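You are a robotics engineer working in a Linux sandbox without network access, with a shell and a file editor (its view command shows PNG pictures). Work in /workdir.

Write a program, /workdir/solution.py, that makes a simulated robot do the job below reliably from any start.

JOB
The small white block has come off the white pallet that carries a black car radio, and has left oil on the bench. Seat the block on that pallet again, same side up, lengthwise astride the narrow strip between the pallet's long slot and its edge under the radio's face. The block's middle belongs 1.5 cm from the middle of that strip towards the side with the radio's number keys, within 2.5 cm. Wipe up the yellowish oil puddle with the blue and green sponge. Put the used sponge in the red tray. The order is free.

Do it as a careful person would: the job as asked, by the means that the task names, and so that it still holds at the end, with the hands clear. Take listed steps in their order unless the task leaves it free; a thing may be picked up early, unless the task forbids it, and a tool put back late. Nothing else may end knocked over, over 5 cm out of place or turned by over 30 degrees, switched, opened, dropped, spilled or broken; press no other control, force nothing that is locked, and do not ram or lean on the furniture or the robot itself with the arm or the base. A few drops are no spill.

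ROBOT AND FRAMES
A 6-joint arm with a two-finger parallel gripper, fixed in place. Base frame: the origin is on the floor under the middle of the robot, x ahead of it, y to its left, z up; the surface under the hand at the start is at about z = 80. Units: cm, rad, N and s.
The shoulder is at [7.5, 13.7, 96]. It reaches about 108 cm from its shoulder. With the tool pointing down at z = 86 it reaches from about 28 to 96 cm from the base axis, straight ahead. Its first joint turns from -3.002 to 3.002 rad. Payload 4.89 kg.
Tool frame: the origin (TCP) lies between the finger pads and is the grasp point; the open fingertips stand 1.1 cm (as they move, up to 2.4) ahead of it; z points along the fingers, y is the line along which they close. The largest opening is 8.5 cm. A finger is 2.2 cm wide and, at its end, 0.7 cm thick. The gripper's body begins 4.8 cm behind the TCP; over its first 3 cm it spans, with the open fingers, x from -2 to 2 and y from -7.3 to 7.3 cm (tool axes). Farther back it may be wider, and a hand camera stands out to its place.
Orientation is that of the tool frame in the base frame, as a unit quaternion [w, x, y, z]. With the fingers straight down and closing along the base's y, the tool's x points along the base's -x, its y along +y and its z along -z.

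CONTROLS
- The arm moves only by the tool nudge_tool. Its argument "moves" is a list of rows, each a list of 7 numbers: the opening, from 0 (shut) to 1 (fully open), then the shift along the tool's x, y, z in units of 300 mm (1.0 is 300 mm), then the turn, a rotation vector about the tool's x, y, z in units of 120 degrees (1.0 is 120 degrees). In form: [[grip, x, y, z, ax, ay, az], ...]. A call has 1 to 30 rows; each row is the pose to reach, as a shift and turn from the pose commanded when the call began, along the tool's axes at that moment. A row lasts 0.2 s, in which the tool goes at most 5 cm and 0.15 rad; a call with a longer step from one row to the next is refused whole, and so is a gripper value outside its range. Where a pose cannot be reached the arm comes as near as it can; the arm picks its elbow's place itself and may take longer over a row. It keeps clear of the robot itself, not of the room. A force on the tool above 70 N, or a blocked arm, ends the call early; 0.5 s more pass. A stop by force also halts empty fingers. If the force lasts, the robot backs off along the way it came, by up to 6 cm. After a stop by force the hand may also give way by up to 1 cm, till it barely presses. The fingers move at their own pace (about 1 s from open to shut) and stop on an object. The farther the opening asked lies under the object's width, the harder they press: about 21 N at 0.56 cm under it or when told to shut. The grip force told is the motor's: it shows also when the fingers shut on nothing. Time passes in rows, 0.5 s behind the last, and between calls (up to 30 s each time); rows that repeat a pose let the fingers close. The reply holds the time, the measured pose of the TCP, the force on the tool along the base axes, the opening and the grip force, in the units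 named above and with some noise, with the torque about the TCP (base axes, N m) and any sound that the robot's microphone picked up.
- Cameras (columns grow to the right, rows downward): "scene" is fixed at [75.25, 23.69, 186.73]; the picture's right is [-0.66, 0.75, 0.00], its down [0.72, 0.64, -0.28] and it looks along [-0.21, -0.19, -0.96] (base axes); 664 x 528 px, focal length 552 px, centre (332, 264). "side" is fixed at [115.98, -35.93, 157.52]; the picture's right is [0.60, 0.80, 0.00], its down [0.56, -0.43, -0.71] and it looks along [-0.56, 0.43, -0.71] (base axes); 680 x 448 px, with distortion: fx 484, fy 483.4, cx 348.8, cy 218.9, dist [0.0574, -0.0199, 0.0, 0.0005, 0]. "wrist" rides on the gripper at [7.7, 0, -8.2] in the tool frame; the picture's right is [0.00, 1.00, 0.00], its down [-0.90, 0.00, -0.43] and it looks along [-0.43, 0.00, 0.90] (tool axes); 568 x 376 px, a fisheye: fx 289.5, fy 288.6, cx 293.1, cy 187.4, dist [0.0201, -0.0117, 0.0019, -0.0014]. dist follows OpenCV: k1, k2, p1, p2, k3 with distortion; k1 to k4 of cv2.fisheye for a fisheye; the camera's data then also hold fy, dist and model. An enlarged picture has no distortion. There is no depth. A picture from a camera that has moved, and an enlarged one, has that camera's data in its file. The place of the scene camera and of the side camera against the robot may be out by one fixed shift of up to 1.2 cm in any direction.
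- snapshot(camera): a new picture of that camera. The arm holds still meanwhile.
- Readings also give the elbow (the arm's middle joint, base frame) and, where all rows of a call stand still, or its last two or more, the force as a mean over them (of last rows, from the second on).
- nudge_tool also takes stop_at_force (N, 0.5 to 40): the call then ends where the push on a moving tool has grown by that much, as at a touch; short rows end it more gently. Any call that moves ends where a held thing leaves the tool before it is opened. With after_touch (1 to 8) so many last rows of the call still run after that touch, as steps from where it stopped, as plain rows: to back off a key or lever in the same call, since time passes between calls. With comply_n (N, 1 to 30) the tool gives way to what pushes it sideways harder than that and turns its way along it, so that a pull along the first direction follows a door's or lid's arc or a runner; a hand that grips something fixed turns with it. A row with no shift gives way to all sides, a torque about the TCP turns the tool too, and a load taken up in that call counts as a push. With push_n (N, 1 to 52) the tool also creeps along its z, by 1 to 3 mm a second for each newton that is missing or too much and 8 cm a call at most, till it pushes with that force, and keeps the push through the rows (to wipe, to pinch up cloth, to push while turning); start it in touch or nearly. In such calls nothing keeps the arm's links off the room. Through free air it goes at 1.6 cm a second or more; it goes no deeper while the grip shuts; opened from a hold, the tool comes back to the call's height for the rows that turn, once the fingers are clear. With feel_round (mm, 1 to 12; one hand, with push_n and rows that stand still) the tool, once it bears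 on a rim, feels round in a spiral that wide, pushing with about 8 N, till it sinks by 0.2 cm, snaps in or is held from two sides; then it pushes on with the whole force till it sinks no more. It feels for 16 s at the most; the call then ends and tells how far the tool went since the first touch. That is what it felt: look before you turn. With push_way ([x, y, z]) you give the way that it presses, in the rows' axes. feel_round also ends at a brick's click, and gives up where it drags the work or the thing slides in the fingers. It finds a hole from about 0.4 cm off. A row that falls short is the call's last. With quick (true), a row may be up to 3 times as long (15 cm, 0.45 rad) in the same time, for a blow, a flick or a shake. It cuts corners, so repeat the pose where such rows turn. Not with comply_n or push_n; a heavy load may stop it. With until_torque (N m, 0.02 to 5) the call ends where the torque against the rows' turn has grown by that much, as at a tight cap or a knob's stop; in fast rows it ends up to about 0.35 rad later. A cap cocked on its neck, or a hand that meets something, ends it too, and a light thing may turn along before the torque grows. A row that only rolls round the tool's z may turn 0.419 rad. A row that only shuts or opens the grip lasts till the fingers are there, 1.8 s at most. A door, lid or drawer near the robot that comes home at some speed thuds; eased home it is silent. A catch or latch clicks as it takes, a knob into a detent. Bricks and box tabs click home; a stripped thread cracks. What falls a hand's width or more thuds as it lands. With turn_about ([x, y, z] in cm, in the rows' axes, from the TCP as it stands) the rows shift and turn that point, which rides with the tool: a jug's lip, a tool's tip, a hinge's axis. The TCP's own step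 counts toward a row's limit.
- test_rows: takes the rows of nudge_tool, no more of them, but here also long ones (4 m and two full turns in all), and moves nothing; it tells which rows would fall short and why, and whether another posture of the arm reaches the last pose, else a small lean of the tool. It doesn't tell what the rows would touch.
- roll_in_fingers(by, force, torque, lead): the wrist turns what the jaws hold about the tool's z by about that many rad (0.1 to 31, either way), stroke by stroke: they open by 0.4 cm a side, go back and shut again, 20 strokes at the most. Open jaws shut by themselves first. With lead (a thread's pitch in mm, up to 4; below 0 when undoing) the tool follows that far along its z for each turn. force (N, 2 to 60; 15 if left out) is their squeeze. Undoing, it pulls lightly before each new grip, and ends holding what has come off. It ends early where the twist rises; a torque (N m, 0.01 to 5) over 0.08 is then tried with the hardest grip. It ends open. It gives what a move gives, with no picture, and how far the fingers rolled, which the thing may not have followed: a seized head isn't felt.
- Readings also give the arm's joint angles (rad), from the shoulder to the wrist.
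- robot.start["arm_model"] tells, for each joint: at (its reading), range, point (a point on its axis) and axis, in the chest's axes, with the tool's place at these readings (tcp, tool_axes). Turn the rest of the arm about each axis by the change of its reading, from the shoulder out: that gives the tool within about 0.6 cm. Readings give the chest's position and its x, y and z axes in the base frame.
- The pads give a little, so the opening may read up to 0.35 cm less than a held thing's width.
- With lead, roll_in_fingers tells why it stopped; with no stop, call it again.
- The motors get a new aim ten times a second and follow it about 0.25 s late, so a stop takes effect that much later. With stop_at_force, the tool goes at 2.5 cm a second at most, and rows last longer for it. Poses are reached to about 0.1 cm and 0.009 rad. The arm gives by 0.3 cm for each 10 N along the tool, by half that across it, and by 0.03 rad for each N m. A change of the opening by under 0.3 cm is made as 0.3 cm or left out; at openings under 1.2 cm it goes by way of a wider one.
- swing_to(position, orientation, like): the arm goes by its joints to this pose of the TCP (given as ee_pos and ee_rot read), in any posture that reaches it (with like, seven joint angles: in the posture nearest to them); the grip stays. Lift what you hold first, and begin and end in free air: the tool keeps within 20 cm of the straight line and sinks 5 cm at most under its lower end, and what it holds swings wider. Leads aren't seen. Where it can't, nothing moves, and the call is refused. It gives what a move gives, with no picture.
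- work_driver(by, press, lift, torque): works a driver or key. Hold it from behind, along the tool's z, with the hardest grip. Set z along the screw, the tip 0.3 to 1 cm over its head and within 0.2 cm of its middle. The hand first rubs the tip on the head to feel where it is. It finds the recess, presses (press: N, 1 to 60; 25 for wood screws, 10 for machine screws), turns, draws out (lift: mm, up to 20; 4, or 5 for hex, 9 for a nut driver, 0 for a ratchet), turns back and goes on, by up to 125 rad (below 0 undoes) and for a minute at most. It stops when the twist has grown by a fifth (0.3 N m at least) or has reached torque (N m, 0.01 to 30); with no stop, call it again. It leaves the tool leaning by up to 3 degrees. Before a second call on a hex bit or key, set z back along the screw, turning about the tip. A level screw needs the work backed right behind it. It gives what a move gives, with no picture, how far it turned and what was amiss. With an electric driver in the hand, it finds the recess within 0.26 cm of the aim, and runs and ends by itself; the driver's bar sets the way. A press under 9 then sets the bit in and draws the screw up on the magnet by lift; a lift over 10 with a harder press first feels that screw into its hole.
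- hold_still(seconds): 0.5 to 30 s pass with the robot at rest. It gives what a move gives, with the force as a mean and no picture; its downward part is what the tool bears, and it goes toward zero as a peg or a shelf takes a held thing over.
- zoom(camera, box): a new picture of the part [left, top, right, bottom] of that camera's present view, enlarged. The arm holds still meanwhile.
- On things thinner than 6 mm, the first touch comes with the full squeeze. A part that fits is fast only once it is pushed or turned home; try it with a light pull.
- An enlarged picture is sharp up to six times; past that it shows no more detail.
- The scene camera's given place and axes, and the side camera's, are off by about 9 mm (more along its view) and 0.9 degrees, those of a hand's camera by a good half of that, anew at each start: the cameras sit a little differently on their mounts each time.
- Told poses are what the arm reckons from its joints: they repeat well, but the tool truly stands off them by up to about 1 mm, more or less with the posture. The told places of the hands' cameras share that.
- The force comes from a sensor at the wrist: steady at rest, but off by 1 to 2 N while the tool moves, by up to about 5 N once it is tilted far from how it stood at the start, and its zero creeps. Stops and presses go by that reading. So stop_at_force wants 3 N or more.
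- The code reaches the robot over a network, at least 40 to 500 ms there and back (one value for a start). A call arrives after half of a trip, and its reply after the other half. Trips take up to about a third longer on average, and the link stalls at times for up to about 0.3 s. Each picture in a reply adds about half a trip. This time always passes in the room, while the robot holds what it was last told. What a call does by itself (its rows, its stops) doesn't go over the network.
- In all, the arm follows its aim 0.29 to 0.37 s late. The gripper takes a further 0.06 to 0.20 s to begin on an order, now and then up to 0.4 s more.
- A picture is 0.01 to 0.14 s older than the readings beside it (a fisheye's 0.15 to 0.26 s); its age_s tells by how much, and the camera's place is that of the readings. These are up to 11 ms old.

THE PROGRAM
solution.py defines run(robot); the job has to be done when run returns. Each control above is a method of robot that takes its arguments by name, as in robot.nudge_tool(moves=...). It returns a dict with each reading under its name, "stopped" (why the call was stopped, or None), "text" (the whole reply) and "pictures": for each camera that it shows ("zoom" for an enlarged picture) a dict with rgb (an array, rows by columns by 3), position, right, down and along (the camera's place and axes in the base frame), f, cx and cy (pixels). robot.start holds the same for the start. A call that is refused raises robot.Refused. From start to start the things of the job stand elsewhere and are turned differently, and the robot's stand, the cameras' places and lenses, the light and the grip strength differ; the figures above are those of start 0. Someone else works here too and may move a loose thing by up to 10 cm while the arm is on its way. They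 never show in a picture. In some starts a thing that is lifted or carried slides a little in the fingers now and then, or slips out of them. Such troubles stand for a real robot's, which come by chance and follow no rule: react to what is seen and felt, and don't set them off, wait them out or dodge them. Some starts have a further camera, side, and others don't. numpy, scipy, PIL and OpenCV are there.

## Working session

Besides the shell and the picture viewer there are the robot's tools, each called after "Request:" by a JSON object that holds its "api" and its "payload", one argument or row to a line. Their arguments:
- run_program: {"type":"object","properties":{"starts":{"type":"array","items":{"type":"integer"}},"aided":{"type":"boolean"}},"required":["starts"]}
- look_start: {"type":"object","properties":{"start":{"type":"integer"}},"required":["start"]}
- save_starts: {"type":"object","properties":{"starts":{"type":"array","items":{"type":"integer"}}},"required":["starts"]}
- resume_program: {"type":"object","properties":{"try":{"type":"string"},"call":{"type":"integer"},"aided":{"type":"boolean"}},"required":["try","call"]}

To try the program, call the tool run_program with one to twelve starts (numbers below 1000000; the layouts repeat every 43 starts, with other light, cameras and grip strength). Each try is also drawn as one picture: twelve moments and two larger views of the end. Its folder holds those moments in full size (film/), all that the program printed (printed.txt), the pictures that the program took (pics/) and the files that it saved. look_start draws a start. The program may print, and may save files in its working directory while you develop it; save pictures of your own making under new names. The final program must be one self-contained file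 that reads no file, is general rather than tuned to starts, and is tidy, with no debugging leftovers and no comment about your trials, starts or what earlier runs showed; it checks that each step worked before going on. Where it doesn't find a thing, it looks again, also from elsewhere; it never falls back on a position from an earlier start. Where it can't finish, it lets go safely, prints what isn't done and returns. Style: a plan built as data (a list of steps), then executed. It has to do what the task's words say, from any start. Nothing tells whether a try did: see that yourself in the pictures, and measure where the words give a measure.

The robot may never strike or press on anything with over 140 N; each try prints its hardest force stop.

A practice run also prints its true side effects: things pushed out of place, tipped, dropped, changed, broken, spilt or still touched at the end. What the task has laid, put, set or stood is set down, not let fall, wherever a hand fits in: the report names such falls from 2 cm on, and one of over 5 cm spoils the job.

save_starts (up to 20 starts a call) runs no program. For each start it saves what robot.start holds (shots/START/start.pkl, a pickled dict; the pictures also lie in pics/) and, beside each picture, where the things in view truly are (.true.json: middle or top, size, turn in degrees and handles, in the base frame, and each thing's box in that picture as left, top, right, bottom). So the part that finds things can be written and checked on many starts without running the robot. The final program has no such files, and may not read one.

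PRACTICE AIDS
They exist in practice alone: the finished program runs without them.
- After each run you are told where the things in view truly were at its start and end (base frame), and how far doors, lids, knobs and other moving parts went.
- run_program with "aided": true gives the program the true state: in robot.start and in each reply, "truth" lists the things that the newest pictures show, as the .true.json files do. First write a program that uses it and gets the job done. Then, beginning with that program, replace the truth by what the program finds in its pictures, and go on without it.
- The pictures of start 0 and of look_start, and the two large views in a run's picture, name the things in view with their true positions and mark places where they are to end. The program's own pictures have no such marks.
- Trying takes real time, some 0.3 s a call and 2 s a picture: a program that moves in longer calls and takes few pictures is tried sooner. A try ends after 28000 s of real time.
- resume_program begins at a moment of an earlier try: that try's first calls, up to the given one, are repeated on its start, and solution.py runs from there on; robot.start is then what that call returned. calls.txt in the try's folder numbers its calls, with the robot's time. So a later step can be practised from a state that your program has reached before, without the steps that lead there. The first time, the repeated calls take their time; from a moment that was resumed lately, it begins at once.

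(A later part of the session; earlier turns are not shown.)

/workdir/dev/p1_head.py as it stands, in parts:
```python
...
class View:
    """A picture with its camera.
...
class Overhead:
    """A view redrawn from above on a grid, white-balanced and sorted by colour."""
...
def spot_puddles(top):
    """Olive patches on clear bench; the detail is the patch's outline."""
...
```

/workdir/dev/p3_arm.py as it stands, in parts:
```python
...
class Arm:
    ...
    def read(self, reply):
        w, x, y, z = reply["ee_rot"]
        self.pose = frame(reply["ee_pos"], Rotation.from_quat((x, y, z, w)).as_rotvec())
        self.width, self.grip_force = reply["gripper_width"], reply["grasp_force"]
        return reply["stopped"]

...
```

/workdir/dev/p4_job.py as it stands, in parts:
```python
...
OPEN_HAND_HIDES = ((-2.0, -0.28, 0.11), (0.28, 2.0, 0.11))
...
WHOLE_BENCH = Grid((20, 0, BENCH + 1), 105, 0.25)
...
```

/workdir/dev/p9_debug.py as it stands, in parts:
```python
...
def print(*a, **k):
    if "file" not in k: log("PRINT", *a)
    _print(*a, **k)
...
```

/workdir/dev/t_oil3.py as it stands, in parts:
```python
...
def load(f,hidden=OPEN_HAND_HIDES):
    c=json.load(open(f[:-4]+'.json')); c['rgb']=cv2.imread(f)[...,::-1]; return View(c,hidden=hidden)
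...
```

Request:
{"api": "save_starts", "payload": {
  "starts": [2140,2141,2142,2143,2144,2145,2146,2147,2148,2149,2150,2151,2152,2153,2154,2155,2156,2157,2158,2159]
}}

```text
shots/2140: start.pkl, pics/000_scene.true.json, pics/000_wrist.true.json, pics/000_side.true.json
shots/2141: start.pkl, pics/000_scene.true.json, pics/000_wrist.true.json, pics/000_side.true.json
shots/2142: start.pkl, pics/000_scene.true.json, pics/000_wrist.true.json, pics/000_side.true.json
shots/2143: start.pkl, pics/000_scene.true.json, pics/000_wrist.true.json, pics/000_side.true.json
shots/2144: start.pkl, pics/000_scene.true.json, pics/000_wrist.true.json, pics/000_side.true.json
shots/2145: start.pkl, pics/000_scene.true.json, pics/000_wrist.true.json, pics/000_side.true.json
shots/2146: start.pkl, pics/000_scene.true.json, pics/000_wrist.true.json, pics/000_side.true.json
shots/2147: start.pkl, pics/000_scene.true.json, pics/000_wrist.true.json, pics/000_side.true.json
shots/2148: start.pkl, pics/000_scene.true.json, pics/000_wrist.true.json, pics/000_side.true.json
shots/2149: start.pkl, pics/000_scene.true.json, pics/000_wrist.true.json, pics/000_side.true.json
shots/2150: start.pkl, pics/000_scene.true.json, pics/000_wrist.true.json, pics/000_side.true.json
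shots/2151: start.pkl, pics/000_scene.true.json, pics/000_wrist.true.json, pics/000_side.true.json
shots/2152: start.pkl, pics/000_scene.true.json, pics/000_wrist.true.json, pics/000_side.true.json
shots/2153: start.pkl, pics/000_scene.true.json, pics/000_wrist.true.json, pics/000_side.true.json
shots/2154: start.pkl, pics/000_scene.true.json, pics/000_wrist.true.json, pics/000_side.true.json
shots/2155: start.pkl, pics/000_scene.true.json, pics/000_wrist.true.json, pics/000_side.true.json
shots/2156: start.pkl, pics/000_scene.true.json, pics/000_wrist.true.json, pics/000_side.true.json
shots/2157: start.pkl, pics/000_scene.true.json, pics/000_wrist.true.json, pics/000_side.true.json
shots/2158: start.pkl, pics/000_scene.true.json, pics/000_wrist.true.json, pics/000_side.true.json
shots/2159: start.pkl, pics/000_scene.true.json, pics/000_wrist.true.json, pics/000_side.true.json
```

```bash
cd /workdir && cat > dev/t_extreme.py <<'EOF'
exec(open('dev/load.py').read())
from multiprocessing import Pool
def one(s):
    st=pickle.load(open(f'shots/{s}/start.pkl','rb')); p=st['pictures']['wrist']; im=np.asarray(p['rgb'],np.float32)
    part=im[20:200,150:420].reshape(-1,3); l=part.mean(1); sel=part[(l>np.percentile(l,55))&(l<=np.percentile(l,85))] if np.percentile(l,55)<np.percentile(l,85) else part
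    w=np.median(sel,0); g=im.mean(2)
    noise=1.48*np.median(abs((g-cv2.medianBlur(g,5))[20:200,150:420])+1e-3)/w.mean()
    sharp=np.percentile(cv2.morphologyEx(g,cv2.MORPH_GRADIENT,np.ones((2,2)))[200:],99.5)/w.mean()
    dark=cv2.morphologyEx((g<0.42*w.mean()).astype('u1'),cv2.MORPH_OPEN,np.ones((5,5)))
    out=dict(light=w.mean(),red=w[0]/w[1],blue=w[2]/w[1],noise=noise,sharp=sharp)
    truth={o['name']:o for f in glob.glob(f'shots/{s}/pics/*.true.json') for o in (lambda t:t if isinstance(t,list) else t['things'])(json.load(open(f)))}
    views=[Overhead(View(q,hidden=OPEN_HAND_HIDES if n=='wrist' else ()),WHOLE_BENCH) for n,q in st['pictures'].items()]
    miss=[]
    for name,sp in (('small white edge block',spot_blocks),('pallet front edge',spot_seats),('sponge',spot_sponges),('reject tray',spot_trays)):
        if name not in truth: miss.append(name+'?'); continue
        t=np.array(truth[name].get('middle',truth[name].get('top'))[:2])
        spots=sorted([x for v in views for x in sp(v)],key=lambda x:-x.score)
        if not any(np.linalg.norm(x.position[:2]-t)<(5 if name[0] in 'p' else 7) for x in spots[:1]): miss.append(name[:8]+('~' if any(np.linalg.norm(x.position[:2]-t)<7 for x in spots) else '!'))
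    if not [x for v in views for x in spot_puddles(v) if x.score>.15]: miss.append('oil!')
    return s,out,miss
res=Pool(4).map(one,range(2000,2160))
for k in res[0][1]:
    r=sorted(res,key=lambda x:x[1][k]); print(k,[(x[0],round(float(x[1][k]),3)) for x in r[:3]],round(float(r[80][1][k]),3),[(x[0],round(float(x[1][k]),3)) for x in r[-5:]])
print([(s,m) for s,_,m in res if m])
EOF
head -c 400 shots/2000/pics/000_scene.true.json; echo; OMP_NUM_THREADS=1 python3 dev/t_extreme.py
```

```text
{"time_s": 0.0, "things": [{"name": "small white edge block", "centre": [62.5, 37.4, 80.9], "size": [5.0, 2.6, 1.8], "yaw": 129.0, "tilt": 0, "foot_top_z": [80.0, 81.8], "box": [353, 295, 377, 324]}, {"name": "pallet front edge", "top": [57.3, 71.0, 80.0], "size": [6.0, 2.8], "yaw": 0.0}, {"name": "sponge", "centre": [30.0, 57.4, 81.6], "corners": [[32.0, 62.4, 81.7], [26.1, 61.2, 80.3], [28.0, 52multiprocessing.pool.RemoteTraceback: 
"""
Traceback (most recent call last):
  File "/workdir/dev/t_extreme.py", line 16, in one
    t=np.array(truth[name].get('middle',truth[name].get('top'))[:2])
               ~~~~~~~~~~~~~~~~~~~~~~~~~~~~~~~~~~~~~~~~~~~~~~~~^^^^
TypeError: 'NoneType' object is not subscriptable
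"""

The above exception was the direct cause of the following exception:

Traceback (most recent call last):
  File "/workdir/dev/t_extreme.py", line 21, in <module>
    res=Pool(4).map(one,range(2000,2160))
TypeError: 'NoneType' object is not subscriptable
```

```bash
cd /workdir && sed -i "s/get('middle',/get('centre',/" dev/t_extreme.py && OMP_NUM_THREADS=1 python3 dev/t_extreme.py 2>&1 | tail -12
```

```text
light [(2028, 151.667), (2122, 154.0), (2108, 154.667)] 203.333 [(2152, 236.667), (2072, 254.0), (2004, 255.0), (2071, 255.0), (2093, 255.0)]
red [(2085, 0.932), (2012, 0.97), (2055, 0.973)] 1.04 [(2020, 1.108), (2139, 1.114), (2103, 1.127), (2040, 1.13), (2044, 1.171)]
blue [(2010, 0.88), (2051, 0.891), (2113, 0.902)] 0.967 [(2095, 1.028), (2062, 1.029), (2126, 1.03), (2068, 1.033), (2121, 1.033)]
noise [(2071, 0.002), (2093, 0.002), (2004, 0.002)] 0.007 [(2151, 0.013), (2002, 0.013), (2069, 0.013), (2011, 0.013), (2016, 0.014)]
sharp [(2032, 0.314), (2118, 0.326), (2124, 0.327)] 0.471 [(2029, 0.664), (2005, 0.667), (2034, 0.68), (2047, 0.694), (2055, 0.704)]
[(2004, ['small wh~']), (2011, ['small wh~']), (2014, ['small wh~']), (2018, ['small wh~']), (2057, ['small wh~']), (2061, ['small wh~']), (2071, ['small wh~']), (2074, ['small wh~']), (2087, ['small wh~']), (2097, ['small wh~']), (2104, ['small wh~']), (2108, ['small wh~']), (2124, ['sponge~']), (2147, ['small wh~']), (2148, ['small wh~']), (2150, ['small wh~'])]
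```

Request:
{"api": "run_program", "payload": {
  "starts": [2004,2071,2093,2072,2028,2044,2085,2010,2032,2016]
}}

```text
start 2004: the program ran to its end; ended at 246 s after 135 calls; force stops 0; side effects: none; picture: runs/045_start2004/film.png
truly, at the start (base frame, cm): small white edge block middle [98.0, 2.7, 80.9], turned -6.0 degrees; pallet front edge top [97.8, 16.8, 80.0], turned -45.0 degrees; sponge middle [75.4, 20.3, 81.7]; reject tray middle [85.8, -33.7, 82.7], turned 119.0 degrees; scan button middle [53.9, 28.8, 82.6], slid to -0.0 (shut 0.0, open 0.2); yellow code scanner middle [54.8, 28.0, 81.3], turned -45.0 degrees; blue print button middle [21.5, 32.8, 87.7], slid to -0.0 (shut 0.0, open 0.2)
truly, at the end (base frame, cm): small white edge block middle [97.9, 16.8, 80.9], turned -44.0 degrees; pallet front edge top [97.8, 16.8, 80.0], turned -45.0 degrees; sponge middle [85.7, -33.8, 82.0]; reject tray middle [85.8, -33.7, 82.7], turned 119.0 degrees; screwdriver bit middle [99.0, -18.7, 83.1], turned to -0.0 degrees (shut 0.0, open 360.0); screwdriver chuck middle [100.8, -20.5, 83.1], slid to -0.0 (shut 0.0, open 0.3); radio number one key middle [106.4, 15.7, 92.1], slid to -0.0 (shut 0.0, open 0.1); radio eject key middle [107.7, 14.9, 93.6], slid to -0.0 (shut 0.0, open 0.1); radio upper right soft key middle [104.7, 16.8, 90.2], slid to -0.0 (shut 0.0, open 0.1); steel screw dish middle [103.9, -11.3, 80.9], turned -45.0 degrees; radio number four key middle [106.2, 15.6, 90.8], slid to -0.0 (shut 0.0, open 0.1); radio number two key middle [107.5, 14.7, 92.1], slid to -0.0 (shut 0.0, open 0.1); radio upper left soft key middle [96.0, 25.5, 90.2], slid to -0.0 (shut 0.0, open 0.1); radio power key middle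 [94.0, 28.5, 93.6], slid to -0.0 (shut 0.0, open 0.1); radio am key middle [94.5, 27.6, 92.0], slid to -0.0 (shut 0.0, open 0.1); radio number five key middle [107.4, 14.6, 90.8], slid to -0.0 (shut 0.0, open 0.1)
truly, parts that move: scan button slides from 0 (shut) to 2 (open) mm: -0 at the start, -0 to -0 on the way, -0 at the end; blue print button slides from 0 (shut) to 2 (open) mm: -0 at the start, -0 to -0 on the way, -0 at the end; radio power key slides from 0 (shut) to 1 (open) mm: -0 at the start, -0 to -0 on the way, -0 at the end; radio am key slides from 0 (shut) to 1 (open) mm: -0 at the start, -0 to -0 on the way, -0 at the end; radio upper left soft key slides from 0 (shut) to 1 (open) mm: -0 at the start, -0 to -0 on the way, -0 at the end; radio fm key slides from 0 (shut) to 1 (open) mm: -0 at the start, -0 to -0 on the way, -0 at the end; radio disc key slides from 0 (shut) to 1 (open) mm: -0 at the start, -0 to -0 on the way, -0 at the end; radio aux key slides from 0 (shut) to 1 (open) mm: -0 at the start, -0 to -0 on the way, -0 at the end
done: the pallet is found and measured
done: the block is seated on the pallet
done: the oil is wiped up
done: the sponge is laid in the red tray
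done: the block is in its seat at the end
done: the hand is clear of the work

start 2071: the program ran to its end; ended at 205 s after 109 calls; force stops 0; side effects: none; picture: runs/045_start2071/film.png
truly, at the start (base frame, cm): small white edge block middle [55.1, 54.0, 80.9], turned 177.0 degrees; pallet front edge top [52.3, 71.0, 80.0], turned 0.0 degrees; sponge middle [43.8, 57.1, 81.6]; reject tray middle [64.8, 34.3, 82.7], turned 153.0 degrees
truly, at the end (base frame, cm): small white edge block middle [52.4, 71.1, 80.9], turned 1.0 degrees; pallet front edge top [52.3, 71.0, 80.0], turned 0.0 degrees; sponge middle [64.4, 34.1, 82.0]; reject tray middle [64.8, 34.3, 82.7], turned 153.0 degrees; screwdriver bit middle [78.2, 46.7, 83.1], turned to -0.0 degrees (shut 0.0, open 360.0); screwdriver chuck middle [80.8, 46.7, 83.1], slid to -0.0 (shut 0.0, open 0.3); radio number one key middle [59.2, 76.3, 92.1], slid to -0.0 (shut 0.0, open 0.1); radio eject key middle [60.7, 76.7, 93.6], slid to -0.0 (shut 0.0, open 0.1); steel screw dish middle [76.5, 55.5, 80.9], turned 0.0 degrees; radio upper right soft key middle [57.2, 75.9, 90.2], slid to -0.0 (shut 0.0, open 0.1); radio number four key middle [59.2, 76.1, 90.8], slid to -0.0 (shut 0.0, open 0.1); radio number two key middle [60.7, 76.4, 92.1], slid to -0.0 (shut 0.0, open 0.1); radio upper left soft key middle [44.9, 75.9, 90.2], slid to -0.0 (shut 0.0, open 0.1); radio number five key middle [60.7, 76.3, 90.8], slid to -0.0 (shut 0.0, open 0.1); radio power key middle [41.4, 76.7, 93.6], slid to -0.0 (shut 0.0, open 0.1); radio number seven key middle [59.2, 75.9, 89.5], slid to -0.0 (shut 0.0, open 0.1)
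truly, parts that move: radio power key slides from 0 (shut) to 1 (open) mm: -0 at the start, -0 to -0 on the way, -0 at the end; radio am key slides from 0 (shut) to 1 (open) mm: -0 at the start, -0 to -0 on the way, -0 at the end; radio upper left soft key slides from 0 (shut) to 1 (open) mm: -0 at the start, -0 to -0 on the way, -0 at the end; radio fm key slides from 0 (shut) to 1 (open) mm: -0 at the start, -0 to -0 on the way, -0 at the end; radio number one key slides from 0 (shut) to 1 (open) mm: -0 at the start, -0 to -0 on the way, -0 at the end; radio eject key slides from 0 (shut) to 1 (open) mm: -0 at the start, -0 to -0 on the way, -0 at the end; radio disc key slides from 0 (shut) to 1 (open) mm: -0 at the start, -0 to -0 on the way, -0 at the end; radio upper right soft key slides from 0 (shut) to 1 (open) mm: -0 at the start, -0 to -0 on the way, -0 at the end
done: the pallet is found and measured
done: the block is seated on the pallet
done: the oil is wiped up
done: the sponge is laid in the red tray
done: the block is in its seat at the end
done: the hand is clear of the work

start 2093: the program ran to its end; ended at 237 s after 135 calls; force stops 0; side effects: none; picture: runs/045_start2093/film.png
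truly, at the start (base frame, cm): small white edge block middle [87.2, -9.1, 80.9], turned 112.0 degrees; pallet front edge top [94.3, 13.2, 80.0], turned -45.0 degrees; sponge middle [46.6, 6.0, 81.6]; reject tray middle [77.4, -27.7, 82.7], turned 33.0 degrees; printer lid middle [21.2, 36.7, 88.2], turned to -0.0 degrees (shut 0.0, open 110.0); blue print button middle [18.0, 29.3, 87.7], slid to -0.0 (shut 0.0, open 0.2); label printer plug middle [40.5, 42.6, 86.2], turned -45.0 degrees; scan button middle [50.4, 25.2, 82.6], slid to -0.0 (shut 0.0, open 0.2); yellow code scanner middle [51.3, 24.4, 81.3], turned -45.0 degrees; label printer cord middle [34.1, 40.7, 80.8]; label printer middle [18.8, 34.4, 83.9], turned -45.0 degrees; marker pen middle [4.9, 38.2, 80.9], turned 25.0 degrees; ink pad middle [11.2, 50.8, 80.8], turned 45.0 degrees
truly, at the end (base frame, cm): small white edge block middle [94.5, 13.1, 80.9], turned -45.0 degrees; pallet front edge top [94.3, 13.2, 80.0], turned -45.0 degrees; sponge middle [77.5, -27.7, 82.0]; reject tray middle [77.4, -27.7, 82.7], turned 33.0 degrees; screwdriver bit middle [95.4, -22.3, 83.1], turned to -0.0 degrees (shut 0.0, open 360.0); screwdriver chuck middle [97.2, -24.1, 83.1], slid to -0.0 (shut 0.0, open 0.3); radio number one key middle [102.8, 12.1, 92.1], slid to -0.0 (shut 0.0, open 0.1); radio eject key middle [104.2, 11.3, 93.6], slid to -0.0 (shut 0.0, open 0.1); radio upper right soft key middle [101.1, 13.3, 90.2], slid to -0.0 (shut 0.0, open 0.1); steel screw dish middle [100.4, -14.8, 80.9], turned -45.0 degrees; radio number four key middle [102.7, 12.0, 90.8], slid to -0.0 (shut 0.0, open 0.1); radio number two key middle [104.0, 11.2, 92.1], slid to -0.0 (shut 0.0, open 0.1); radio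 upper left soft key middle [92.4, 21.9, 90.2], slid to -0.0 (shut 0.0, open 0.1); radio power key middle [90.5, 25.0, 93.6], slid to -0.0 (shut 0.0, open 0.1); radio am key middle [91.0, 24.0, 92.0], slid to -0.0 (shut 0.0, open 0.1); radio number five key middle [103.9, 11.0, 90.8], slid to -0.0 (shut 0.0, open 0.1)
truly, parts that move: printer lid turns from 0 (shut) to 110 (open) degrees: -0 at the start, -0 to -0 on the way, -0 at the end; blue print button slides from 0 (shut) to 2 (open) mm: -0 at the start, -0 to -0 on the way, -0 at the end; scan button slides from 0 (shut) to 2 (open) mm: -0 at the start, -0 to -0 on the way, -0 at the end; radio power key slides from 0 (shut) to 1 (open) mm: -0 at the start, -0 to -0 on the way, -0 at the end; radio am key slides from 0 (shut) to 1 (open) mm: -0 at the start, -0 to -0 on the way, -0 at the end; radio upper left soft key slides from 0 (shut) to 1 (open) mm: -0 at the start, -0 to -0 on the way, -0 at the end; radio fm key slides from 0 (shut) to 1 (open) mm: -0 at the start, -0 to -0 on the way, -0 at the end; radio disc key slides from 0 (shut) to 1 (open) mm: -0 at the start, -0 to -0 on the way, -0 at the end
done: the pallet is found and measured
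done: the block is seated on the pallet
done: the oil is wiped up
done: the sponge is laid in the red tray
done: the block is in its seat at the end
done: the hand is clear of the work

start 2072: the program ran to its end; ended at 440 s after 255 calls; force stops 0; side effects: none; picture: runs/045_start2072/film.png
truly, at the start (base frame, cm): small white edge block middle [91.5, 3.0, 80.9], turned 157.0 degrees; pallet front edge top [97.8, 16.8, 80.0], turned -45.0 degrees; sponge middle [77.4, 12.7, 81.6]; reject tray middle [81.4, -17.6, 82.7], turned 51.0 degrees; scan button middle [53.9, 28.8, 82.6], slid to -0.0 (shut 0.0, open 0.2); yellow code scanner middle [54.8, 28.0, 81.3], turned -45.0 degrees; radio power key middle [94.0, 28.5, 93.6], slid to -0.0 (shut 0.0, open 0.1); radio fm key middle [93.2, 29.1, 92.0], slid to -0.0 (shut 0.0, open 0.1); radio am key middle [94.5, 27.6, 92.0], slid to -0.0 (shut 0.0, open 0.1); radio aux key middle [93.1, 29.0, 90.4], slid to -0.0 (shut 0.0, open 0.1); label printer plug middle [44.0, 46.2, 86.2], turned -45.0 degrees; radio disc key middle [94.3, 27.5, 90.4], slid to -0.0 (shut 0.0, open 0.1); radio mute key middle [92.9, 28.8, 88.8], slid to -0.0 (shut 0.0, open 0.1); radio test key middle [94.2, 27.3, 88.8], slid to -0.0 (shut 0.0, open 0.1); radio upper left soft key middle [96.0, 25.5, 90.2], slid to -0.0 (shut 0.0, open 0.1); radio volume knob middle [92.7, 27.4, 85.5], turned to 0.0 degrees (shut 0.0, open 270.0)
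truly, at the end (base frame, cm): small white edge block middle [98.0, 16.8, 80.9], turned -45.0 degrees; pallet front edge top [97.8, 16.8, 80.0], turned -45.0 degrees; sponge middle [76.7, -24.3, 82.0]; reject tray middle [76.8, -24.3, 82.7], turned 51.0 degrees; screwdriver bit middle [99.0, -18.7, 83.1], turned to -0.0 degrees (shut 0.0, open 360.0); screwdriver chuck middle [100.8, -20.5, 83.1], slid to -0.0 (shut 0.0, open 0.3); radio number one key middle [106.4, 15.7, 92.1], slid to -0.0 (shut 0.0, open 0.1); radio eject key middle [107.7, 14.9, 93.6], slid to -0.0 (shut 0.0, open 0.1); steel screw dish middle [103.9, -11.3, 80.9], turned -45.0 degrees; radio upper right soft key middle [104.7, 16.8, 90.2], slid to -0.0 (shut 0.0, open 0.1); radio number four key middle [106.2, 15.6, 90.8], slid to -0.0 (shut 0.0, open 0.1); radio number two key middle [107.5, 14.7, 92.1], slid to -0.0 (shut 0.0, open 0.1); radio upper left soft key middle [96.0, 25.5, 90.2], slid to -0.0 (shut 0.0, open 0.1); radio power key middle [94.0, 28.5, 93.6], slid to -0.0 (shut 0.0, open 0.1); radio number five key middle [107.4, 14.6, 90.8], slid to -0.0 (shut 0.0, open 0.1); radio am key middle [94.5, 27.6, 92.0], slid to -0.0 (shut 0.0, open 0.1)
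truly, parts that move: scan button slides from 0 (shut) to 2 (open) mm: -0 at the start, -0 to -0 on the way, -0 at the end; radio power key slides from 0 (shut) to 1 (open) mm: -0 at the start, -0 to -0 on the way, -0 at the end; radio fm key slides from 0 (shut) to 1 (open) mm: -0 at the start, -0 to -0 on the way, -0 at the end; radio am key slides from 0 (shut) to 1 (open) mm: -0 at the start, -0 to -0 on the way, -0 at the end; radio aux key slides from 0 (shut) to 1 (open) mm: -0 at the start, -0 to -0 on the way, -0 at the end; radio disc key slides from 0 (shut) to 1 (open) mm: -0 at the start, -0 to -0 on the way, -0 at the end; radio mute key slides from 0 (shut) to 1 (open) mm: -0 at the start, -0 to -0 on the way, -0 at the end; radio test key slides from 0 (shut) to 1 (open) mm: -0 at the start, -0 to -0 on the way, -0 at the end
setback: the thing slipped out of the fingers
done: the pallet is found and measured
done: the block is seated on the pallet
done: the oil is wiped up
done: the sponge is laid in the red tray
done: the block is in its seat at the end
done: the hand is clear of the work

start 2028: the program ran to its end; ended at 232 s after 127 calls; force stops 0; side effects: none; picture: runs/045_start2028/film.png
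truly, at the start (base frame, cm): small white edge block middle [55.1, 54.0, 80.9], turned 177.0 degrees; pallet front edge top [52.3, 71.0, 80.0], turned 0.0 degrees; sponge middle [43.8, 57.1, 81.6]; reject tray middle [64.8, 34.3, 82.7], turned 153.0 degrees
truly, at the end (base frame, cm): small white edge block middle [52.4, 71.1, 80.9], turned 0.0 degrees; pallet front edge top [52.3, 71.0, 80.0], turned 0.0 degrees; sponge middle [64.8, 34.3, 82.0]; reject tray middle [64.8, 34.3, 82.7], turned 153.0 degrees; screwdriver bit middle [78.2, 46.7, 83.1], turned to -0.0 degrees (shut 0.0, open 360.0); screwdriver chuck middle [80.8, 46.7, 83.1], slid to -0.0 (shut 0.0, open 0.3); radio number one key middle [59.2, 76.3, 92.1], slid to -0.0 (shut 0.0, open 0.1); radio eject key middle [60.7, 76.7, 93.6], slid to -0.0 (shut 0.0, open 0.1); steel screw dish middle [76.5, 55.5, 80.9], turned 0.0 degrees; radio upper right soft key middle [57.2, 75.9, 90.2], slid to -0.0 (shut 0.0, open 0.1); radio number four key middle [59.2, 76.1, 90.8], slid to -0.0 (shut 0.0, open 0.1); radio number two key middle [60.7, 76.4, 92.1], slid to -0.0 (shut 0.0, open 0.1); radio upper left soft key middle [44.9, 75.9, 90.2], slid to -0.0 (shut 0.0, open 0.1); radio power key middle [41.4, 76.7, 93.6], slid to -0.0 (shut 0.0, open 0.1); radio am key middle [42.3, 76.3, 92.0], slid to -0.0 (shut 0.0, open 0.1); radio number five key middle [60.7, 76.3, 90.8], slid to -0.0 (shut 0.0, open 0.1)
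truly, parts that move: radio power key slides from 0 (shut) to 1 (open) mm: -0 at the start, -0 to -0 on the way, -0 at the end; radio am key slides from 0 (shut) to 1 (open) mm: -0 at the start, -0 to -0 on the way, -0 at the end; radio upper left soft key slides from 0 (shut) to 1 (open) mm: -0 at the start, -0 to -0 on the way, -0 at the end; radio eject key slides from 0 (shut) to 1 (open) mm: -0 at the start, -0 to -0 on the way, -0 at the end; radio number one key slides from 0 (shut) to 1 (open) mm: -0 at the start, -0 to -0 on the way, -0 at the end; radio fm key slides from 0 (shut) to 1 (open) mm: -0 at the start, -0 to -0 on the way, -0 at the end; radio disc key slides from 0 (shut) to 1 (open) mm: -0 at the start, -0 to -0 on the way, -0 at the end; radio upper right soft key slides from 0 (shut) to 1 (open) mm: -0 at the start, -0 to -0 on the way, -0 at the end
setback: the block is no longer where it was
done: the pallet is found and measured
done: the block is seated on the pallet
done: the oil is wiped up
done: the sponge is laid in the red tray
done: the block is in its seat at the end
done: the hand is clear of the work

start 2044: the program ran to its end; ended at 291 s after 179 calls; force stops 0; side effects: none; picture: runs/045_start2044/film.png
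truly, at the start (base frame, cm): small white edge block middle [52.5, 60.2, 80.9], turned 144.0 degrees; pallet front edge top [52.3, 71.0, 80.0], turned 0.0 degrees; sponge middle [27.4, 45.3, 81.6]; reject tray middle [67.7, 27.0, 82.7], turned 62.0 degrees; scan button middle [12.8, 48.5, 82.6], slid to -0.0 (shut 0.0, open 0.2); yellow code scanner middle [14.0, 48.5, 81.3], turned 0.0 degrees
truly, at the end (base frame, cm): small white edge block middle [52.4, 71.1, 80.9], turned 0.0 degrees; pallet front edge top [52.3, 71.0, 80.0], turned 0.0 degrees; sponge middle [67.6, 27.0, 82.0]; reject tray middle [67.7, 27.0, 82.7], turned 62.0 degrees; screwdriver bit middle [78.2, 46.7, 83.1], turned to -0.0 degrees (shut 0.0, open 360.0); screwdriver chuck middle [80.8, 46.7, 83.1], slid to -0.0 (shut 0.0, open 0.3); radio number one key middle [59.2, 76.3, 92.1], slid to -0.0 (shut 0.0, open 0.1); radio eject key middle [60.7, 76.7, 93.6], slid to -0.0 (shut 0.0, open 0.1); steel screw dish middle [76.5, 55.5, 80.9], turned 0.0 degrees; radio upper right soft key middle [57.2, 75.9, 90.2], slid to -0.0 (shut 0.0, open 0.1); radio number four key middle [59.2, 76.1, 90.8], slid to -0.0 (shut 0.0, open 0.1); radio number two key middle [60.7, 76.4, 92.1], slid to -0.0 (shut 0.0, open 0.1); radio upper left soft key middle [44.9, 75.9, 90.2], slid to -0.0 (shut 0.0, open 0.1); radio power key middle [41.4, 76.7, 93.6], slid to -0.0 (shut 0.0, open 0.1); radio number five key middle [60.7, 76.3, 90.8], slid to -0.0 (shut 0.0, open 0.1); radio number seven key middle [59.2, 75.9, 89.5], slid to -0.0 (shut 0.0, open 0.1)
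truly, parts that move: scan button slides from 0 (shut) to 2 (open) mm: -0 at the start, -0 to -0 on the way, -0 at the end; radio power key slides from 0 (shut) to 1 (open) mm: -0 at the start, -0 to -0 on the way, -0 at the end; radio am key slides from 0 (shut) to 1 (open) mm: -0 at the start, -0 to -0 on the way, -0 at the end; radio upper left soft key slides from 0 (shut) to 1 (open) mm: -0 at the start, -0 to -0 on the way, -0 at the end; radio number one key slides from 0 (shut) to 1 (open) mm: -0 at the start, -0 to -0 on the way, -0 at the end; radio eject key slides from 0 (shut) to 1 (open) mm: -0 at the start, -0 to -0 on the way, -0 at the end; radio fm key slides from 0 (shut) to 1 (open) mm: -0 at the start, -0 to -0 on the way, -0 at the end; radio disc key slides from 0 (shut) to 1 (open) mm: -0 at the start, -0 to -0 on the way, -0 at the end
setback: the block is no longer where it was
setback: the thing slipped out of the fingers
done: the pallet is found and measured
done: the block is seated on the pallet
done: the oil is wiped up
done: the sponge is laid in the red tray
done: the block is in its seat at the end
done: the hand is clear of the work

start 2085: the program ran to its end; ended at 195 s after 108 calls; force stops 0; side effects: none; picture: runs/045_start2085/film.png
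truly, at the start (base frame, cm): small white edge block middle [81.9, -5.9, 80.9], turned 9.0 degrees; pallet front edge top [90.7, 16.8, 80.0], turned -45.0 degrees; sponge middle [60.4, 11.6, 81.6]; reject tray middle [68.2, -25.0, 82.7], turned -45.0 degrees
truly, at the end (base frame, cm): small white edge block middle [90.9, 16.8, 80.9], turned -45.0 degrees; pallet front edge top [90.7, 16.8, 80.0], turned -45.0 degrees; sponge middle [68.2, -25.3, 82.0]; reject tray middle [68.2, -25.0, 82.7], turned -45.0 degrees; screwdriver bit middle [91.9, -18.7, 83.1], turned to -0.0 degrees (shut 0.0, open 360.0); screwdriver chuck middle [93.7, -20.5, 83.1], slid to -0.0 (shut 0.0, open 0.3); steel screw dish middle [96.9, -11.3, 80.9], turned -45.0 degrees; radio number one key middle [99.3, 15.7, 92.1], slid to -0.0 (shut 0.0, open 0.1); radio eject key middle [100.6, 14.9, 93.6], slid to -0.0 (shut 0.0, open 0.1); radio upper right soft key middle [97.6, 16.8, 90.2], slid to -0.0 (shut 0.0, open 0.1); radio number four key middle [99.2, 15.6, 90.8], slid to -0.0 (shut 0.0, open 0.1); radio number two key middle [100.5, 14.7, 92.1], slid to -0.0 (shut 0.0, open 0.1); radio upper left soft key middle [88.9, 25.5, 90.2], slid to -0.0 (shut 0.0, open 0.1); radio power key middle [87.0, 28.5, 93.6], slid to -0.0 (shut 0.0, open 0.1); radio number five key middle [100.3, 14.6, 90.8], slid to -0.0 (shut 0.0, open 0.1); radio am key middle [87.4, 27.6, 92.0], slid to -0.0 (shut 0.0, open 0.1)
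truly, parts that move: radio power key slides from 0 (shut) to 1 (open) mm: -0 at the start, -0 to -0 on the way, -0 at the end; radio am key slides from 0 (shut) to 1 (open) mm: -0 at the start, -0 to -0 on the way, -0 at the end; radio upper left soft key slides from 0 (shut) to 1 (open) mm: -0 at the start, -0 to -0 on the way, -0 at the end; radio eject key slides from 0 (shut) to 1 (open) mm: -0 at the start, -0 to -0 on the way, -0 at the end; radio number one key slides from 0 (shut) to 1 (open) mm: -0 at the start, -0 to -0 on the way, -0 at the end; radio upper right soft key slides from 0 (shut) to 1 (open) mm: -0 at the start, -0 to -0 on the way, -0 at the end; radio fm key slides from 0 (shut) to 1 (open) mm: -0 at the start, -0 to -0 on the way, -0 at the end; radio disc key slides from 0 (shut) to 1 (open) mm: -0 at the start, -0 to -0 on the way, -0 at the end
done: the pallet is found and measured
done: the block is seated on the pallet
done: the oil is wiped up
done: the sponge is laid in the red tray
done: the block is in its seat at the end
done: the hand is clear of the work

start 2010: the program ran to its end; ended at 247 s after 135 calls; force stops 0; side effects: none; picture: runs/045_start2010/film.png
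truly, at the start (base frame, cm): small white edge block middle [80.6, -4.1, 80.9], turned 70.0 degrees; pallet front edge top [94.2, 20.3, 80.0], turned -45.0 degrees; sponge middle [73.5, 9.6, 81.6]; reject tray middle [75.1, -18.6, 82.7], turned 171.0 degrees
truly, at the end (base frame, cm): small white edge block middle [94.6, 20.2, 80.9], turned -45.0 degrees; pallet front edge top [94.2, 20.3, 80.0], turned -45.0 degrees; sponge middle [75.2, -18.8, 82.0]; reject tray middle [75.1, -18.6, 82.7], turned 171.0 degrees; screwdriver bit middle [95.4, -15.2, 83.1], turned to -0.0 degrees (shut 0.0, open 360.0); screwdriver chuck middle [97.2, -17.0, 83.1], slid to -0.0 (shut 0.0, open 0.3); steel screw dish middle [100.4, -7.7, 80.9], turned -45.0 degrees; radio number one key middle [102.8, 19.2, 92.1], slid to -0.0 (shut 0.0, open 0.1); radio eject key middle [104.2, 18.4, 93.6], slid to -0.0 (shut 0.0, open 0.1); radio upper right soft key middle [101.1, 20.4, 90.2], slid to -0.0 (shut 0.0, open 0.1); radio number four key middle [102.7, 19.1, 90.8], slid to -0.0 (shut 0.0, open 0.1); radio number two key middle [104.0, 18.3, 92.1], slid to -0.0 (shut 0.0, open 0.1); radio upper left soft key middle [92.4, 29.1, 90.2], slid to -0.0 (shut 0.0, open 0.1); radio number five key middle [103.9, 18.1, 90.8], slid to -0.0 (shut 0.0, open 0.1); radio number seven key middle [102.6, 19.0, 89.5], slid to -0.0 (shut 0.0, open 0.1); radio power key middle [90.5, 32.1, 93.6], slid to -0.0 (shut 0.0, open 0.1)
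truly, parts that move: radio power key slides from 0 (shut) to 1 (open) mm: -0 at the start, -0 to -0 on the way, -0 at the end; radio am key slides from 0 (shut) to 1 (open) mm: -0 at the start, -0 to -0 on the way, -0 at the end; radio upper left soft key slides from 0 (shut) to 1 (open) mm: -0 at the start, -0 to -0 on the way, -0 at the end; radio fm key slides from 0 (shut) to 1 (open) mm: -0 at the start, -0 to -0 on the way, -0 at the end; radio disc key slides from 0 (shut) to 1 (open) mm: -0 at the start, -0 to -0 on the way, -0 at the end; radio number one key slides from 0 (shut) to 1 (open) mm: -0 at the start, -0 to -0 on the way, -0 at the end; radio eject key slides from 0 (shut) to 1 (open) mm: -0 at the start, -0 to -0 on the way, -0 at the end; radio upper right soft key slides from 0 (shut) to 1 (open) mm: -0 at the start, -0 to -0 on the way, -0 at the end
done: the pallet is found and measured
done: the block is seated on the pallet
done: the oil is wiped up
done: the sponge is laid in the red tray
done: the block is in its seat at the end
done: the hand is clear of the work

start 2032: the program ran to its end; ended at 211 s after 108 calls; force stops 0; side effects: none; picture: runs/045_start2032/film.png
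truly, at the start (base frame, cm): small white edge block middle [81.9, 6.1, 80.9], turned 68.0 degrees; pallet front edge top [87.2, 20.3, 80.0], turned -45.0 degrees; sponge middle [47.0, 15.9, 81.6]; reject tray middle [75.9, -20.5, 82.7], turned 59.0 degrees
truly, at the end (base frame, cm): small white edge block middle [87.4, 20.2, 80.9], turned -46.0 degrees; pallet front edge top [87.2, 20.3, 80.0], turned -45.0 degrees; sponge middle [76.0, -20.6, 82.0]; reject tray middle [75.9, -20.5, 82.7], turned 59.0 degrees; screwdriver bit middle [88.4, -15.2, 83.1], turned to -0.0 degrees (shut 0.0, open 360.0); screwdriver chuck middle [90.2, -17.0, 83.1], slid to -0.0 (shut 0.0, open 0.3); radio number one key middle [95.8, 19.2, 92.1], slid to -0.0 (shut 0.0, open 0.1); radio eject key middle [97.1, 18.4, 93.6], slid to -0.0 (shut 0.0, open 0.1); steel screw dish middle [93.3, -7.7, 80.9], turned -45.0 degrees; radio upper right soft key middle [94.1, 20.4, 90.2], slid to -0.0 (shut 0.0, open 0.1); radio number four key middle [95.6, 19.1, 90.8], slid to -0.0 (shut 0.0, open 0.1); radio number two key middle [96.9, 18.3, 92.1], slid to -0.0 (shut 0.0, open 0.1); radio upper left soft key middle [85.4, 29.1, 90.2], slid to -0.0 (shut 0.0, open 0.1); radio power key middle [83.4, 32.1, 93.6], slid to -0.0 (shut 0.0, open 0.1); radio number five key middle [96.8, 18.1, 90.8], slid to -0.0 (shut 0.0, open 0.1); radio am key middle [83.9, 31.1, 92.0], slid to -0.0 (shut 0.0, open 0.1)
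truly, parts that move: radio eject key slides from 0 (shut) to 1 (open) mm: -0 at the start, -0 to -0 on the way, -0 at the end; radio number one key slides from 0 (shut) to 1 (open) mm: -0 at the start, -0 to -0 on the way, -0 at the end; radio upper right soft key slides from 0 (shut) to 1 (open) mm: -0 at the start, -0 to -0 on the way, -0 at the end; radio number two key slides from 0 (shut) to 1 (open) mm: -0 at the start, -0 to -0 on the way, -0 at the end; radio power key slides from 0 (shut) to 1 (open) mm: -0 at the start, -0 to -0 on the way, -0 at the end; radio number four key slides from 0 (shut) to 1 (open) mm: -0 at the start, -0 to -0 on the way, -0 at the end; radio am key slides from 0 (shut) to 1 (open) mm: -0 at the start, -0 to -0 on the way, -0 at the end; radio upper left soft key slides from 0 (shut) to 1 (open) mm: -0 at the start, -0 to -0 on the way, -0 at the end
done: the pallet is found and measured
done: the block is seated on the pallet
done: the oil is wiped up
done: the sponge is laid in the red tray
done: the block is in its seat at the end
done: the hand is clear of the work

start 2016: the program ran to its end; ended at 242 s after 137 calls; force stops 0; side effects: none; picture: runs/045_start2016/film.png
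truly, at the start (base frame, cm): small white edge block middle [52.2, 43.8, 80.9], turned 164.0 degrees; pallet front edge top [47.3, 71.0, 80.0], turned 0.0 degrees; sponge middle [25.1, 54.9, 81.6]; reject tray middle [56.5, 53.8, 82.7], turned 100.0 degrees
truly, at the end (base frame, cm): small white edge block middle [47.5, 71.1, 80.9], turned 0.0 degrees; pallet front edge top [47.3, 71.0, 80.0], turned 0.0 degrees; sponge middle [56.5, 53.7, 82.0]; reject tray middle [56.5, 53.8, 82.7], turned 100.0 degrees; screwdriver bit middle [73.2, 46.7, 83.1], turned to -0.0 degrees (shut 0.0, open 360.0); pan head screw middle [69.4, 55.3, 80.7], turned 99.0 degrees; screwdriver chuck middle [75.8, 46.7, 83.1], slid to -0.0 (shut 0.0, open 0.3); pan head screw middle [70.7, 54.4, 80.7], turned 28.0 degrees; pan head screw middle [69.7, 56.9, 80.7], turned 151.0 degrees; pan head screw middle [70.8, 55.5, 80.7], turned -115.0 degrees; pan head screw middle [71.9, 54.1, 80.7], turned -133.0 degrees; radio number one key middle [54.2, 76.3, 92.1], slid to -0.0 (shut 0.0, open 0.1); pan head screw middle [70.7, 56.6, 80.7], turned 22.0 degrees; radio eject key middle [55.7, 76.7, 93.6], slid to -0.0 (shut 0.0, open 0.1); steel screw dish middle [71.5, 55.5, 80.9], turned 0.0 degrees; radio upper right soft key middle [52.2, 75.9, 90.2], slid to -0.0 (shut 0.0, open 0.1)
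truly, parts that move: radio power key slides from 0 (shut) to 1 (open) mm: -0 at the start, -0 to -0 on the way, -0 at the end; radio am key slides from 0 (shut) to 1 (open) mm: -0 at the start, -0 to -0 on the way, -0 at the end; radio eject key slides from 0 (shut) to 1 (open) mm: -0 at the start, -0 to -0 on the way, -0 at the end; radio number one key slides from 0 (shut) to 1 (open) mm: -0 at the start, -0 to -0 on the way, -0 at the end; radio upper left soft key slides from 0 (shut) to 1 (open) mm: -0 at the start, -0 to -0 on the way, -0 at the end; radio upper right soft key slides from 0 (shut) to 1 (open) mm: -0 at the start, -0 to -0 on the way, -0 at the end; radio fm key slides from 0 (shut) to 1 (open) mm: -0 at the start, -0 to -0 on the way, -0 at the end; radio number two key slides from 0 (shut) to 1 (open) mm: -0 at the start, -0 to -0 on the way, -0 at the end
done: the pallet is found and measured
done: the block is seated on the pallet
done: the oil is wiped up
done: the sponge is laid in the red tray
done: the block is in its seat at the end
done: the hand is clear of the work
```

```bash
cd /workdir && cp tmp/final_v6.py solution.py && md5sum solution.py && wc -l solution.py && awk 'length>120' solution.py | wc -l && grep -n -i -E "log\(|describe|trace|truth|open\(" solution.py | head; python3 dev/t_oil3.py 45
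```

```text
5259554ca87d89d677910be80dcde578  solution.py
1604 solution.py
0
479:        light = np.log(self.rgb.mean(axis=2) + 15)
```

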